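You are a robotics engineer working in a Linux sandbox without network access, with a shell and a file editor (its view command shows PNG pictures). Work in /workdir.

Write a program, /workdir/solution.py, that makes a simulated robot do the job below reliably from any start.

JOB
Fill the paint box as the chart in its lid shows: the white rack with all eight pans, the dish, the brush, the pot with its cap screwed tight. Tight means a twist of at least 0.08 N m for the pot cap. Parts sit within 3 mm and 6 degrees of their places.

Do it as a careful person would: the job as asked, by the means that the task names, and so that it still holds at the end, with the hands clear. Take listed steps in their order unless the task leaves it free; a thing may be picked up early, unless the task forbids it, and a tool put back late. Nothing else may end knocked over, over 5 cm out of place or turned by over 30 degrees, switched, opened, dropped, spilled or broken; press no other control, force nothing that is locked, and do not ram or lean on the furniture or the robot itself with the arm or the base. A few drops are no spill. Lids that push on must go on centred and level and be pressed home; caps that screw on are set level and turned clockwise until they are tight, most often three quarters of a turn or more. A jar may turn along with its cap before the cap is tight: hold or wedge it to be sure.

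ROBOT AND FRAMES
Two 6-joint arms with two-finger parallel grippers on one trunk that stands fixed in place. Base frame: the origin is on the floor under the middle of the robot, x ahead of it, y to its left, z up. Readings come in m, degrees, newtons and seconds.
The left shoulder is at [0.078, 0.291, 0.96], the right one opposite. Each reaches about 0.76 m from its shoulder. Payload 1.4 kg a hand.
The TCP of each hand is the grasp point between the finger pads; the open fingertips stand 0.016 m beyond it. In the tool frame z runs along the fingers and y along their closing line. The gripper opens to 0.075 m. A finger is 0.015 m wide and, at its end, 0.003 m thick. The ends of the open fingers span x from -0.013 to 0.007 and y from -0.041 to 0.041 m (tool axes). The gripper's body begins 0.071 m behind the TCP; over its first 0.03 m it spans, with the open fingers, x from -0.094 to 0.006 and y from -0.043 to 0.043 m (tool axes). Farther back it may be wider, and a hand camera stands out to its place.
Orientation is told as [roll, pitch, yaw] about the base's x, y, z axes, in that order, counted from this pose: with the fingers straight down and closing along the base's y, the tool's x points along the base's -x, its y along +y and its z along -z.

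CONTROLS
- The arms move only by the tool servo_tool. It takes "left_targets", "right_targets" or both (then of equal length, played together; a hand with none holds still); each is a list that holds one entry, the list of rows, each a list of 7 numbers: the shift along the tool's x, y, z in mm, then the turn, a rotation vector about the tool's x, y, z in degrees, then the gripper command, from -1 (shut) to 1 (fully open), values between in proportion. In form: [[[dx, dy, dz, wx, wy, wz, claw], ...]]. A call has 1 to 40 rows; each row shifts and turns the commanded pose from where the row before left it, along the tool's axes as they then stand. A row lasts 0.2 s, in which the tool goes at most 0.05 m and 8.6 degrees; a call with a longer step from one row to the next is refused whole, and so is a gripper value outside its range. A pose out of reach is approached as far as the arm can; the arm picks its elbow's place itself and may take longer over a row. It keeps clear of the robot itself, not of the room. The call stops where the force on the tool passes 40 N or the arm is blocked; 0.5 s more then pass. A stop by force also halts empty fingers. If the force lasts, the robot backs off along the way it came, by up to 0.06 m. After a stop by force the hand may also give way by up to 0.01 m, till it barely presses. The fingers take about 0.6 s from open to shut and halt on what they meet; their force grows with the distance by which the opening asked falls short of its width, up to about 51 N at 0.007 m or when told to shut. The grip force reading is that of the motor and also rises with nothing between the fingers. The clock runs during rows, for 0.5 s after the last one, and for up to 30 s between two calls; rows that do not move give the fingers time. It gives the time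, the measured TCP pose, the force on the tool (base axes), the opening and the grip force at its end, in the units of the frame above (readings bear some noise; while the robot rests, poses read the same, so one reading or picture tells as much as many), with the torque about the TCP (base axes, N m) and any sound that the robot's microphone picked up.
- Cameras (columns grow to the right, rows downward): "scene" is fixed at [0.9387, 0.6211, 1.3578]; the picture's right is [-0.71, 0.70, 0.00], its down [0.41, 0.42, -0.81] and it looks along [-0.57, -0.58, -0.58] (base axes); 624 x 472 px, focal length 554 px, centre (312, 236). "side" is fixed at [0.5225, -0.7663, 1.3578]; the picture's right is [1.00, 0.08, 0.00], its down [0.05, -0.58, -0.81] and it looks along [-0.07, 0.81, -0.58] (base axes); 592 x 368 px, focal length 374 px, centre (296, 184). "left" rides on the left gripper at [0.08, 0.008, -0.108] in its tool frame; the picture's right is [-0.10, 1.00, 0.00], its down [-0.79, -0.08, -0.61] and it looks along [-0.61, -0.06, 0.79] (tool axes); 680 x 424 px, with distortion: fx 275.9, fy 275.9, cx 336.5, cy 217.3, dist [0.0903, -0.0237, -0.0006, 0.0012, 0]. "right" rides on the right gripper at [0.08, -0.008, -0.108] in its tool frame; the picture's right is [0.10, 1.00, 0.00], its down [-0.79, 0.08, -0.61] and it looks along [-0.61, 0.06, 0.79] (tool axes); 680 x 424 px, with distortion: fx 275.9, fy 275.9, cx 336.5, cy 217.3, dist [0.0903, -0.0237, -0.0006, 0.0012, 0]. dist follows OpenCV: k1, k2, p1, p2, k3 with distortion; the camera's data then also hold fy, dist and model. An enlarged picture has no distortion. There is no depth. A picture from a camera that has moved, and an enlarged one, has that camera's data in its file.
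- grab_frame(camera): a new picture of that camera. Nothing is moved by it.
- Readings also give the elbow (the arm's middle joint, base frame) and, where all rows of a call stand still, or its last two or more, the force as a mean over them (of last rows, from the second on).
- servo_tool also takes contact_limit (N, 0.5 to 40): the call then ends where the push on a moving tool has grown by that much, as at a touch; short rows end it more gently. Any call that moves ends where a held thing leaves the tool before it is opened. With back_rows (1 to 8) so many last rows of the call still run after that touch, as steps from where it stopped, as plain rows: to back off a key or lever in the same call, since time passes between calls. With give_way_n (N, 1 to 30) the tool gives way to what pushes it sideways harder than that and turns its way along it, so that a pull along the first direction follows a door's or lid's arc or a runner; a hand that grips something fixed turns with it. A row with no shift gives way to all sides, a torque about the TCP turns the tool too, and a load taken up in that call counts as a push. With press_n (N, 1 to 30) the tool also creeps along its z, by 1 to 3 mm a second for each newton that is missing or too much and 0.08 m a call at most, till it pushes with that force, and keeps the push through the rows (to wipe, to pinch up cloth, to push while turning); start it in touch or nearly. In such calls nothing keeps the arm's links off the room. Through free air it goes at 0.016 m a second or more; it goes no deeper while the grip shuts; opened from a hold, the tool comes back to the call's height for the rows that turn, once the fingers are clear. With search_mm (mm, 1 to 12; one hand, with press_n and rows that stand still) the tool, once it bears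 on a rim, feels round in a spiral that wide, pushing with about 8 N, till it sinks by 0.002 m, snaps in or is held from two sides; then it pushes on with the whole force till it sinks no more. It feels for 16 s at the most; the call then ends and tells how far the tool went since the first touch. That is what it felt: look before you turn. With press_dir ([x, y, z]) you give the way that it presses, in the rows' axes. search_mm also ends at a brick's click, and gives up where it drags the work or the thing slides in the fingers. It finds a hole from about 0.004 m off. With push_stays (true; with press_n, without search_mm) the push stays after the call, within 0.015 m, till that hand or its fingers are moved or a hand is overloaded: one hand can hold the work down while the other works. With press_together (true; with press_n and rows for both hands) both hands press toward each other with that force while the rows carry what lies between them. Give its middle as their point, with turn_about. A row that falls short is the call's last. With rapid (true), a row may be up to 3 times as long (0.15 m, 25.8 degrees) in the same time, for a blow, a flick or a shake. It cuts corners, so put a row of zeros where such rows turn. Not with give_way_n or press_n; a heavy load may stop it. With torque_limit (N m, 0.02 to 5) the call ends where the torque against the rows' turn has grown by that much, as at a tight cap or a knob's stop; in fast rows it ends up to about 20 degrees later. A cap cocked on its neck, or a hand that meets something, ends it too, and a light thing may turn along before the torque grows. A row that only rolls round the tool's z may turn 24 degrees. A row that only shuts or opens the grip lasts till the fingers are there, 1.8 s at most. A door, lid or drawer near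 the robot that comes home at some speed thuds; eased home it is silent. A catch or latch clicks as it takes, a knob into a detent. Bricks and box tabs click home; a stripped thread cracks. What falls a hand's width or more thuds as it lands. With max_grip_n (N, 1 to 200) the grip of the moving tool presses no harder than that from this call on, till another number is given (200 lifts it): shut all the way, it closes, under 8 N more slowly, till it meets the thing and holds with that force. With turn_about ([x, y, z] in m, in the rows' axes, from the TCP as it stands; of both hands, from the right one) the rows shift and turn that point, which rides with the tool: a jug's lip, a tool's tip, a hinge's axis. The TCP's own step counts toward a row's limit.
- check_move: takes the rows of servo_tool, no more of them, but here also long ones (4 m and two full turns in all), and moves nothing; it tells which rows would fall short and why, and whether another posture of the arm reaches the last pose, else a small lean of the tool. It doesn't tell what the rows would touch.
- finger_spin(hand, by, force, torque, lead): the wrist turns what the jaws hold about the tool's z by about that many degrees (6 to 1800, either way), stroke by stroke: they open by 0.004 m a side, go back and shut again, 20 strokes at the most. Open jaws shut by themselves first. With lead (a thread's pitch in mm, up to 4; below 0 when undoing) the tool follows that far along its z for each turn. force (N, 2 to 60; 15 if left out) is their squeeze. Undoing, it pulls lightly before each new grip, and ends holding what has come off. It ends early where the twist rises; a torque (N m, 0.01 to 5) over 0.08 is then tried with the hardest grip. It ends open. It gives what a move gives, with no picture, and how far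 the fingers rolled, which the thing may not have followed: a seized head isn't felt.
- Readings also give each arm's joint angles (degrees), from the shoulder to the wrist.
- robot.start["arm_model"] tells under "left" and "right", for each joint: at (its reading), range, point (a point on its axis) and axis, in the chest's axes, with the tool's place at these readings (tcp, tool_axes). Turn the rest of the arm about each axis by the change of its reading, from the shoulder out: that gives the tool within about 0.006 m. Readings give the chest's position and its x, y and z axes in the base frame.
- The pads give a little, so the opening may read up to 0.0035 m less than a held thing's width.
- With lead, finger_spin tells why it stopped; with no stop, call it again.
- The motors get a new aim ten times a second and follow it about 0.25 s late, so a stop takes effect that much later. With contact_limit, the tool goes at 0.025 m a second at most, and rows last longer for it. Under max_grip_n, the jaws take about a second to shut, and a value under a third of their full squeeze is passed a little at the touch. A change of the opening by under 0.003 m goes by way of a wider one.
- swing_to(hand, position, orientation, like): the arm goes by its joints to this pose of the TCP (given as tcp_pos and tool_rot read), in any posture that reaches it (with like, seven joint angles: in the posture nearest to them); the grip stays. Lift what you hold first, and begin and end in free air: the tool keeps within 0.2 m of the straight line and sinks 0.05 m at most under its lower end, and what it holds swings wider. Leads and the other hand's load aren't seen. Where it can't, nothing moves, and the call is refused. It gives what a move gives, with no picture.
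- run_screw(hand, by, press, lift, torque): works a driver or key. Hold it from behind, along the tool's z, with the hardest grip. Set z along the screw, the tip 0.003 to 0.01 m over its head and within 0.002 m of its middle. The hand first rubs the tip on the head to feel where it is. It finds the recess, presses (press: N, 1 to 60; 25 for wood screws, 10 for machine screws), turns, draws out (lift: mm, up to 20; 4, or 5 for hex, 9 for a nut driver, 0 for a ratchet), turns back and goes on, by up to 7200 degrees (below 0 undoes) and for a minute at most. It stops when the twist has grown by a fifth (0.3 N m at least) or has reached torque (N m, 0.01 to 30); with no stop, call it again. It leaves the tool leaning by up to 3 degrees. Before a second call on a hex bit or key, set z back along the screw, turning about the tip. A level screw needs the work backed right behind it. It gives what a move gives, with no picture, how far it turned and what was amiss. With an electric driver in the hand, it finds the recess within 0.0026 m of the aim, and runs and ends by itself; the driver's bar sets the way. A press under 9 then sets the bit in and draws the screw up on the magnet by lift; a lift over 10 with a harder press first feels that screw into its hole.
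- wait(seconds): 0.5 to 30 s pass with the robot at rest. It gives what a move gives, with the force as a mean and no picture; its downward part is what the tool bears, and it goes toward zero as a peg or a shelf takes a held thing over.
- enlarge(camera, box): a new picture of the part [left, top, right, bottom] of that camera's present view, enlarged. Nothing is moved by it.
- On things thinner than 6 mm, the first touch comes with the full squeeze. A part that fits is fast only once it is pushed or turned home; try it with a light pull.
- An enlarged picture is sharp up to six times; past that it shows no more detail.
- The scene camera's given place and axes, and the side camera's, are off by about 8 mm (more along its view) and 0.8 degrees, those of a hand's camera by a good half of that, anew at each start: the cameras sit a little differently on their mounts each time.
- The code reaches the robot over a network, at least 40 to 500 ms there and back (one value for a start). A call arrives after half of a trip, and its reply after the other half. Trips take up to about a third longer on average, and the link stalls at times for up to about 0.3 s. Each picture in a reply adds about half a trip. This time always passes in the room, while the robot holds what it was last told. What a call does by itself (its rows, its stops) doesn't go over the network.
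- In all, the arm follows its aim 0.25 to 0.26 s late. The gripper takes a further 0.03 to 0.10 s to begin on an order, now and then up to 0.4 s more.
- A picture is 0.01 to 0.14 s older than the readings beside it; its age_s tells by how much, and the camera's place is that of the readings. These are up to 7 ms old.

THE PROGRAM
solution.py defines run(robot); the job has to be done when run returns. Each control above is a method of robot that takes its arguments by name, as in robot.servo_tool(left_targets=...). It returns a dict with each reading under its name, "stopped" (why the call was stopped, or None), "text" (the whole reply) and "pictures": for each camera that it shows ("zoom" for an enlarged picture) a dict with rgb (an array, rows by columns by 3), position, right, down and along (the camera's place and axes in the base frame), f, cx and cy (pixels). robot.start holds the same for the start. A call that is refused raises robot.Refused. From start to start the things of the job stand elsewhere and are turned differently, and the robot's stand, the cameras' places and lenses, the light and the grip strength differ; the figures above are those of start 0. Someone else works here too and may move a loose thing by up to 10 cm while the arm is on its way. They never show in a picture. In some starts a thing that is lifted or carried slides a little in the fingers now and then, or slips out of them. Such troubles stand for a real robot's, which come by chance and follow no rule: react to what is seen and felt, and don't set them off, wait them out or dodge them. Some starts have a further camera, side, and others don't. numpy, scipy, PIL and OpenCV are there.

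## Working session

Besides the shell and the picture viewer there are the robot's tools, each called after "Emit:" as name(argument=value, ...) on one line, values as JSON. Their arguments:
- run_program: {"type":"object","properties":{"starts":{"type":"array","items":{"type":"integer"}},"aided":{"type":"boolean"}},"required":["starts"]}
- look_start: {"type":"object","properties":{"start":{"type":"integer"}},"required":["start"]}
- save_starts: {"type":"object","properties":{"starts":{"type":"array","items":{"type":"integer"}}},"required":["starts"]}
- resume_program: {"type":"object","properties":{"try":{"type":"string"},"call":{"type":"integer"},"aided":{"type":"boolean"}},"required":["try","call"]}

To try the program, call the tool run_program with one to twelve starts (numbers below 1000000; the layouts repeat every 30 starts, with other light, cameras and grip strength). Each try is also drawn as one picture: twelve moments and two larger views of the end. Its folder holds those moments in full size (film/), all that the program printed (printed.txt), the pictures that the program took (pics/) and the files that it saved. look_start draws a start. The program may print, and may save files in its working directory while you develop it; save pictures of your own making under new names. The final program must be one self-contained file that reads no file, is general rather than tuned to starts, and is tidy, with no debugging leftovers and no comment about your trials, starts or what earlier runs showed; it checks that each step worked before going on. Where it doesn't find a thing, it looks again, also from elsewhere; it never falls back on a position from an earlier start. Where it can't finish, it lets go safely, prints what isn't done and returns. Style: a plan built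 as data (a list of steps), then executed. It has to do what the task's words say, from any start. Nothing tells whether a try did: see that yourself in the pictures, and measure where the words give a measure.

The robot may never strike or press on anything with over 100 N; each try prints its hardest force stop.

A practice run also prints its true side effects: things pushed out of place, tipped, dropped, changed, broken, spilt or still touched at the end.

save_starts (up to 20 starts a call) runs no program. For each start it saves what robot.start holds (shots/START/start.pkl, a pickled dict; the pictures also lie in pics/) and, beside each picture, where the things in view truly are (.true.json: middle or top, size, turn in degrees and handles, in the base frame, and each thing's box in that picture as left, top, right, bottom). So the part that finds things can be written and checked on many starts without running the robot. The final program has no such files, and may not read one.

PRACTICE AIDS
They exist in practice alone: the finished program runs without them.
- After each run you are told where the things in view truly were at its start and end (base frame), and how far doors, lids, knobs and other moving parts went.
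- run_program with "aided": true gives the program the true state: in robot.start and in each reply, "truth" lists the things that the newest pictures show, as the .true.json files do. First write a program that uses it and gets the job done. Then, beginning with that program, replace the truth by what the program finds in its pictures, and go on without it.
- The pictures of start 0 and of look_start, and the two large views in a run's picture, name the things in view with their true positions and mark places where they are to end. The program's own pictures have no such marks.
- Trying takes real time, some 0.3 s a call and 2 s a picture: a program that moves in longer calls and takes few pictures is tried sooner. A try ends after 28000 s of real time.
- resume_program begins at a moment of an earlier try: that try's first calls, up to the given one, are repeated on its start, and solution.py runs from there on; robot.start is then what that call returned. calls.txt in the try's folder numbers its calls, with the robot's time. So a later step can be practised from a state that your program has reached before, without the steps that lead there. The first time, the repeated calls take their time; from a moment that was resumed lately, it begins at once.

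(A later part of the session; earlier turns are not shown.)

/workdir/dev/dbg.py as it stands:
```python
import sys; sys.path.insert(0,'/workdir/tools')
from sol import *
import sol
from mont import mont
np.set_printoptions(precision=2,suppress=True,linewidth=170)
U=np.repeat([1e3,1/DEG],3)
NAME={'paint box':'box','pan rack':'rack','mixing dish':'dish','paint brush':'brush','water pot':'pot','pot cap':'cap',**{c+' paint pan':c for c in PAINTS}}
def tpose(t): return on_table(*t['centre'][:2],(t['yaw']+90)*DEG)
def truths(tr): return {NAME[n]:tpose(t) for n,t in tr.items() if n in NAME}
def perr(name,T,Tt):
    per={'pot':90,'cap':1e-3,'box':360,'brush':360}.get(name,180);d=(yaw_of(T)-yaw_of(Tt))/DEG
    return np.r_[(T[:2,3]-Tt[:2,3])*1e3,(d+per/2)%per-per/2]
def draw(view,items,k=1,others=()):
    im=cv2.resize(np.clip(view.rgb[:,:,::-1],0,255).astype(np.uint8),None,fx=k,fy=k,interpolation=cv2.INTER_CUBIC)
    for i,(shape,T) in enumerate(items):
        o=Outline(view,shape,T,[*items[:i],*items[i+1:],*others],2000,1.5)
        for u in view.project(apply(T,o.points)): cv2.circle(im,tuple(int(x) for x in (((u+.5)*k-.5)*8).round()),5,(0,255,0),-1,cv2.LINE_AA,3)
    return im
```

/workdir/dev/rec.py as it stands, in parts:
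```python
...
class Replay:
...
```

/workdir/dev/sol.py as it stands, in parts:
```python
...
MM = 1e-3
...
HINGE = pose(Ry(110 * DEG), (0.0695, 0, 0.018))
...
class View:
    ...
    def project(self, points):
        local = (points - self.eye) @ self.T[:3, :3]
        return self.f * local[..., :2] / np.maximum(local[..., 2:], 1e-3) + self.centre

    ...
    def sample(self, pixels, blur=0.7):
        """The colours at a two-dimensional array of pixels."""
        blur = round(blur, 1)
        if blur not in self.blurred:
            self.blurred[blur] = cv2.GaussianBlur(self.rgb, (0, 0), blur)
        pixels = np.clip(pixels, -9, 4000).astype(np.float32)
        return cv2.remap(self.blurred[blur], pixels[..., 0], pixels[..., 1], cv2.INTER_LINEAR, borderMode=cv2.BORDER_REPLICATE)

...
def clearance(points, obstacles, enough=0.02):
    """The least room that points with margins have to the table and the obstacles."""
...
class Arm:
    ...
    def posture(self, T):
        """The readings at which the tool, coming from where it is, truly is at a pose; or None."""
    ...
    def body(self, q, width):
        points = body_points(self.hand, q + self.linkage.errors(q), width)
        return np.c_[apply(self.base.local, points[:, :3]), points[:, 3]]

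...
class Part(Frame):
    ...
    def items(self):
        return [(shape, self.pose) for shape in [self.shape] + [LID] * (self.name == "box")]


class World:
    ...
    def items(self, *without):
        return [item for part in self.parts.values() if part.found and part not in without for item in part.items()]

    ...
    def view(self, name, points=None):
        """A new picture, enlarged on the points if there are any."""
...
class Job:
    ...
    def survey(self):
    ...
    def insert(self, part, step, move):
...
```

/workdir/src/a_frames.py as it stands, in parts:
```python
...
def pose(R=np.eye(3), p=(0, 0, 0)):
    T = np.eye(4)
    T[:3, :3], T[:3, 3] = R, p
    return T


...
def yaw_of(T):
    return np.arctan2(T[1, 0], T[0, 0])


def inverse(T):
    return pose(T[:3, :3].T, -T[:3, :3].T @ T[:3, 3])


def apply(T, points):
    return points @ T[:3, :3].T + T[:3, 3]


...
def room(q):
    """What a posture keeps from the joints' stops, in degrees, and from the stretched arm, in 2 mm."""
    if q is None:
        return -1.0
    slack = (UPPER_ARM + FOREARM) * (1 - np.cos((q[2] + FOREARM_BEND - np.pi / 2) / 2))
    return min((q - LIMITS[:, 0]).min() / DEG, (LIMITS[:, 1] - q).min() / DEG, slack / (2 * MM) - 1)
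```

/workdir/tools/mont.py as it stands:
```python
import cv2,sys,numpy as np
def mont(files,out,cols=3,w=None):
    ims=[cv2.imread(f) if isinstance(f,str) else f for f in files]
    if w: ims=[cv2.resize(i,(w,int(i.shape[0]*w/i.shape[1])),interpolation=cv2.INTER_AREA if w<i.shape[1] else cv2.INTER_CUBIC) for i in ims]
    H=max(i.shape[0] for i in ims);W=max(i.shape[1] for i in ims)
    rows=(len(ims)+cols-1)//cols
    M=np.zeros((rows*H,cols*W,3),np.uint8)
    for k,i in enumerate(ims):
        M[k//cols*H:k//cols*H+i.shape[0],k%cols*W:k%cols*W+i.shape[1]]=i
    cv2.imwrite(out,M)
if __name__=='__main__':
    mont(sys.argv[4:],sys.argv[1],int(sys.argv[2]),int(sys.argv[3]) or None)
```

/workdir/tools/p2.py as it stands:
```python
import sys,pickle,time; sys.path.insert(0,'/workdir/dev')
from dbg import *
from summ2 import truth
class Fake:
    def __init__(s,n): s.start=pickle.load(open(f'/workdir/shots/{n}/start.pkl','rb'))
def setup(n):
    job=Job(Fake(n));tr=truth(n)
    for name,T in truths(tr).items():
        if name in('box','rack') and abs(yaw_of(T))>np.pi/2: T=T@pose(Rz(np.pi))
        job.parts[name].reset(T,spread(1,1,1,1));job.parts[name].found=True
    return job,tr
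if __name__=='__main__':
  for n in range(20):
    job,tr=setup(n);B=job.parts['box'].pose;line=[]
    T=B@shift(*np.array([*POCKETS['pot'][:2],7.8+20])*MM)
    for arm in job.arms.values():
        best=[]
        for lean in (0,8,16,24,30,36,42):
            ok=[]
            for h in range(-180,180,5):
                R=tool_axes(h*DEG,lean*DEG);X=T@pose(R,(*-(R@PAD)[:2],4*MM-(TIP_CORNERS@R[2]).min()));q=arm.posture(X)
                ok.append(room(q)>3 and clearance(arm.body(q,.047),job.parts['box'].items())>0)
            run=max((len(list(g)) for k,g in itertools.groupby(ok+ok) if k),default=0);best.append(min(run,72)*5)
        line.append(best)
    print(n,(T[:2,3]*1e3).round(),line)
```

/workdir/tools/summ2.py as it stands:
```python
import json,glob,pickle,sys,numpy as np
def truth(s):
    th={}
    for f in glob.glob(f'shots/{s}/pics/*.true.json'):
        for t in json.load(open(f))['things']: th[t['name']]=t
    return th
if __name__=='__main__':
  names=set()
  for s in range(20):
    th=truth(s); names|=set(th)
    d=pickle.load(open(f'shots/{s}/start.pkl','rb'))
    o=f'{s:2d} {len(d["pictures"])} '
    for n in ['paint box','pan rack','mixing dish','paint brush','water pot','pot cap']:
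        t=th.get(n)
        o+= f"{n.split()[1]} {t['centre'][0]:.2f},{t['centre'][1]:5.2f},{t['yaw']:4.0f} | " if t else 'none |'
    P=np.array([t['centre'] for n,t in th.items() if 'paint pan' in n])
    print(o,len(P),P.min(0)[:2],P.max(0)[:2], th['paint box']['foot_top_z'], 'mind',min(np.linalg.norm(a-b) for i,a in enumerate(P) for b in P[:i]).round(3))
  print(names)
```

View /workdir/view/maps.png

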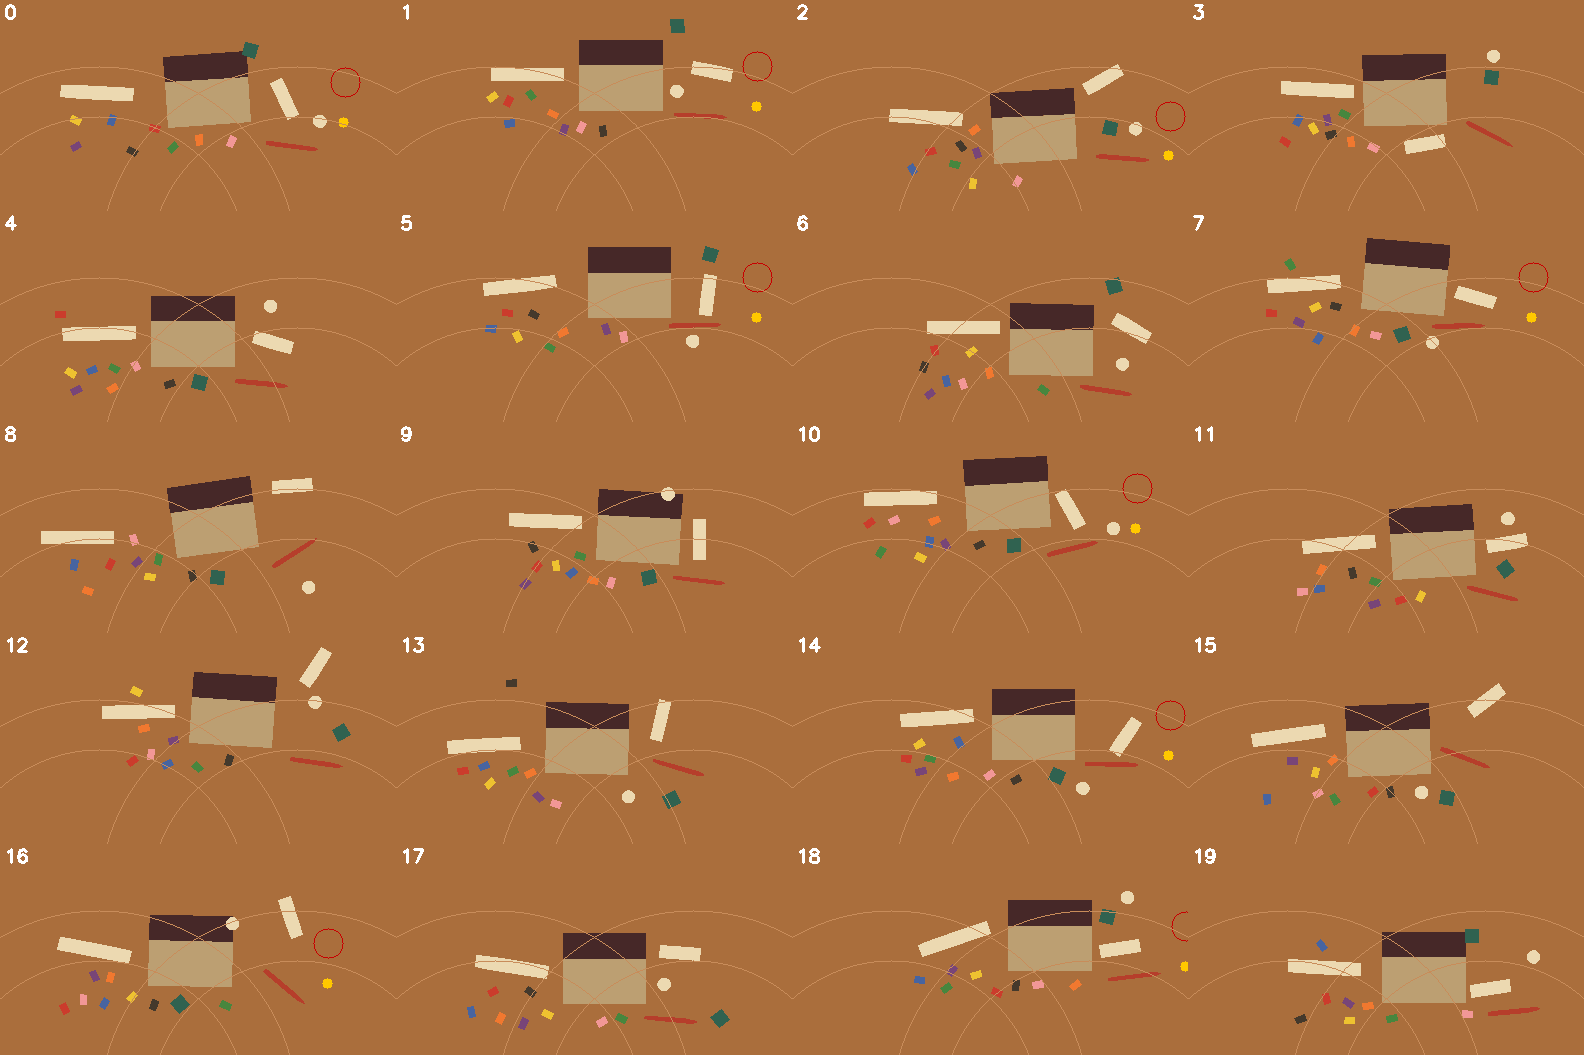

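```bash
cd /workdir; cat > tools/p4.py <<'E'
import sys; sys.path.insert(0,'/workdir/dev')
from p2 import *
def scan(job,part,headings,width,tips,offs=(0,),rolls=(0,),gap=4):
    obst=job.parts['box'].items();res=[]
    for arm in job.arms.values():
        for h,lean,o,r in itertools.product(headings,range(-48,61,3),offs,rolls):
            R=Rz(h*DEG)@Rx(r*DEG)@Ry(-lean*DEG)@DOWN
            X=part.pose@pose(R,(*(-(R@PAD)+Rz(h*DEG)@[o*MM,0,0])[:2],tips*MM-(TIP_CORNERS@R[2]).min()))
            q=arm.posture(X)
            if room(q)>0:
                c=clearance(arm.body(q,(width+2*gap)*MM),obst)*1e3
                res.append((min(c,room(q)),c,room(q),arm.hand[0],h,round(h+yaw_of(part.pose)/DEG),lean,o,r))
    res.sort(reverse=True)
    return ' | '.join('c%.1f r%.1f %s h%d(%d) l%d o%d r%d'%x[1:] for x in res[:3])
for n,name in [(0,'pot'),(1,'pot'),(18,'pot'),(19,'pot'),(5,'pot'),(6,'pot'),(9,'cap'),(16,'cap'),(18,'cap'),(3,'cap'),(12,'dish')]:
    job,tr=setup(n);p=job.parts[name];L=inverse(job.parts['box'].pose)@p.pose
    print(n,name,'at',(p.pose[:2,3]*1e3).round(),'in box',(L[:2,3]*1e3).round(),round(yaw_of(L)/DEG))
    if name=='pot':
        print('   body',scan(job,p,(0,90,180,270),40,11,(0,-8,-14)))
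        print('   neck',scan(job,p,range(0,360,5),29,21.5))
    if name=='cap': print('   cap',scan(job,p,range(0,360,5),37,4,(0,-3)))
    if name=='dish': print('   dish',scan(job,p,(90,270),36,8,(0,-20,-40,-50)))
E
python tools/p4.py
```

```text
0 pot at [ 709. -157.] in box [ 148. -139.] 161
   body c-9.7 r8.0 r h180(345) l48 o-8 r0 | c-10.3 r9.5 r h180(345) l51 o0 r0 | c-10.4 r5.5 r h180(345) l45 o-14 r0
   neck c-7.3 r1.5 r h200(365) l42 o0 r0 | c-7.6 r0.8 r h175(340) l48 o0 r0 | c-8.0 r2.2 r h185(350) l45 o0 r0
1 pot at [ 783. -251.] in box [ 188. -171.] 3
   body c-5.9 r1.0 r h0(3) l54 o-14 r0 | c-14.0 r2.6 r h0(3) l57 o-8 r0 | c-14.0 r5.6 r h0(3) l57 o-14 r0
   neck c-11.4 r1.4 r h350(353) l60 o0 r0 | c-11.4 r2.6 r h355(358) l60 o0 r0 | c-11.4 r3.0 r h0(3) l60 o0 r0
18 pot at [ 641. -354.] in box [  96. -174.] 79
   body c-3.7 r52.3 r h270(349) l45 o-8 r0 | c-3.7 r49.5 r h270(349) l42 o-14 r0 | c-4.1 r11.6 r h270(349) l24 o-14 r0
   neck c18.1 r23.8 r h325(404) l48 o0 r0 | c17.4 r29.6 r h320(399) l48 o0 r0 | c19.0 r17.4 r h330(409) l48 o0 r0
19 pot at [ 582. -259.] in box [ 133. -146.] -1
   body c2.4 r0.6 r h90(89) l42 o-14 r0 | c2.4 r0.3 r h90(89) l45 o-8 r0 | c0.4 r0.1 r h90(89) l48 o0 r0
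   neck c9.1 r14.4 r h260(259) l-39 o0 r0 | c8.8 r14.6 r h260(259) l-36 o0 r0 | c8.1 r22.4 r h255(254) l-39 o0 r0
5 pot at [ 729. -351.] in box [ 123. -245.] 163
   body c10.2 r12.6 r h180(343) l48 o-8 r0 | c10.2 r15.4 r h180(343) l48 o-14 r0 | c10.6 r10.0 r h180(343) l45 o-14 r0
   neck c12.6 r13.8 r h205(368) l51 o0 r0 | c12.6 r15.0 r h200(363) l51 o0 r0 | c12.6 r15.7 r h195(358) l51 o0 r0
6 pot at [ 634. -374.] in box [ 204. -186.] -72
   body c10.6 r13.8 r h90(17) l27 o-8 r0 | c10.6 r16.4 r h90(17) l27 o-14 r0 | c10.6 r16.2 r h90(17) l30 o0 r0
   neck c20.0 r46.3 r h85(12) l45 o0 r0 | c20.0 r45.6 r h95(22) l48 o0 r0 | c20.0 r43.7 r h90(17) l45 o0 r0
9 cap at [ 643. -223.] in box [143. -83.] -167
   cap c-7.6 r5.7 r h60(-110) l-39 o0 r0 | c-8.6 r44.9 r h165(-5) l45 o0 r0 | c-8.7 r22.7 r h165(-5) l33 o-3 r0
16 cap at [ 620. -102.] in box [ 123. -124.] 43
   cap c-4.9 r4.1 r h215(257) l-36 o0 r0 | c-4.9 r55.9 r h340(382) l51 o-3 r0 | c-4.9 r3.9 r h40(82) l51 o-3 r0
18 cap at [ 699. -415.] in box [ 154. -235.] 172
   cap c3.6 r4.3 r h165(337) l39 o-3 r0 | c3.6 r8.4 r h160(332) l42 o-3 r0 | c3.6 r7.0 r h160(332) l42 o0 r0
3 cap at [ 691. -325.] in box [ 135. -271.] 8
   cap c3.6 r4.5 r h310(319) l42 o-3 r0 | c3.6 r8.9 r h310(319) l45 o-3 r0 | c3.6 r7.9 r h310(319) l45 o0 r0
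12 dish at [ 758. -355.] in box [ 185. -241.] -119
   dish c-2.5 r1.7 r h90(-33) l45 o-50 r0 | c-6.8 r2.6 r h90(-33) l48 o-40 r0 | c-8.9 r15.6 r h90(-33) l54 o-50 r0
```

```bash
cd /workdir
cat > tools/ch.py <<'E'
import sys; sys.path.insert(0,'/workdir/dev')
from dbg import *
from rec import *
ims=[]
for run in sys.argv[1:]:
    rb=Replay(run);job=Job(rb);w=job.world;views=[]
    o=w.view
    def v(*a,**k):
        r=o(*a,**k);views.append(r);return r
    w.view=v
    orig=job.review
    def rv(view):
        orig(view);view.T=view.camera.pose
        if job.parts['box'].found:
            x,y=np.mgrid[-140:0:.5,125:-125:-.5]*MM
            P=apply(job.parts['box'].pose@HINGE,np.stack([x,y,0*x+.0255],-1))
            ims.append(view.sample(view.project(P))[:,:,::-1].clip(0,255).astype(np.uint8))
    job.review=rv
    try: job.survey()
    except Exception as e: print(e)
    ims=ims[:len(ims)//3*3] if len(ims)%3==1 else ims+[ims[0]*0]*(-len(ims)%3)
cv2.imwrite('view/chart.png',np.vstack([np.hstack(ims[i:i+3]) for i in range(0,len(ims),3)]))
E
python tools/ch.py 015_start2 015_start8
```

```text
(no output)
```

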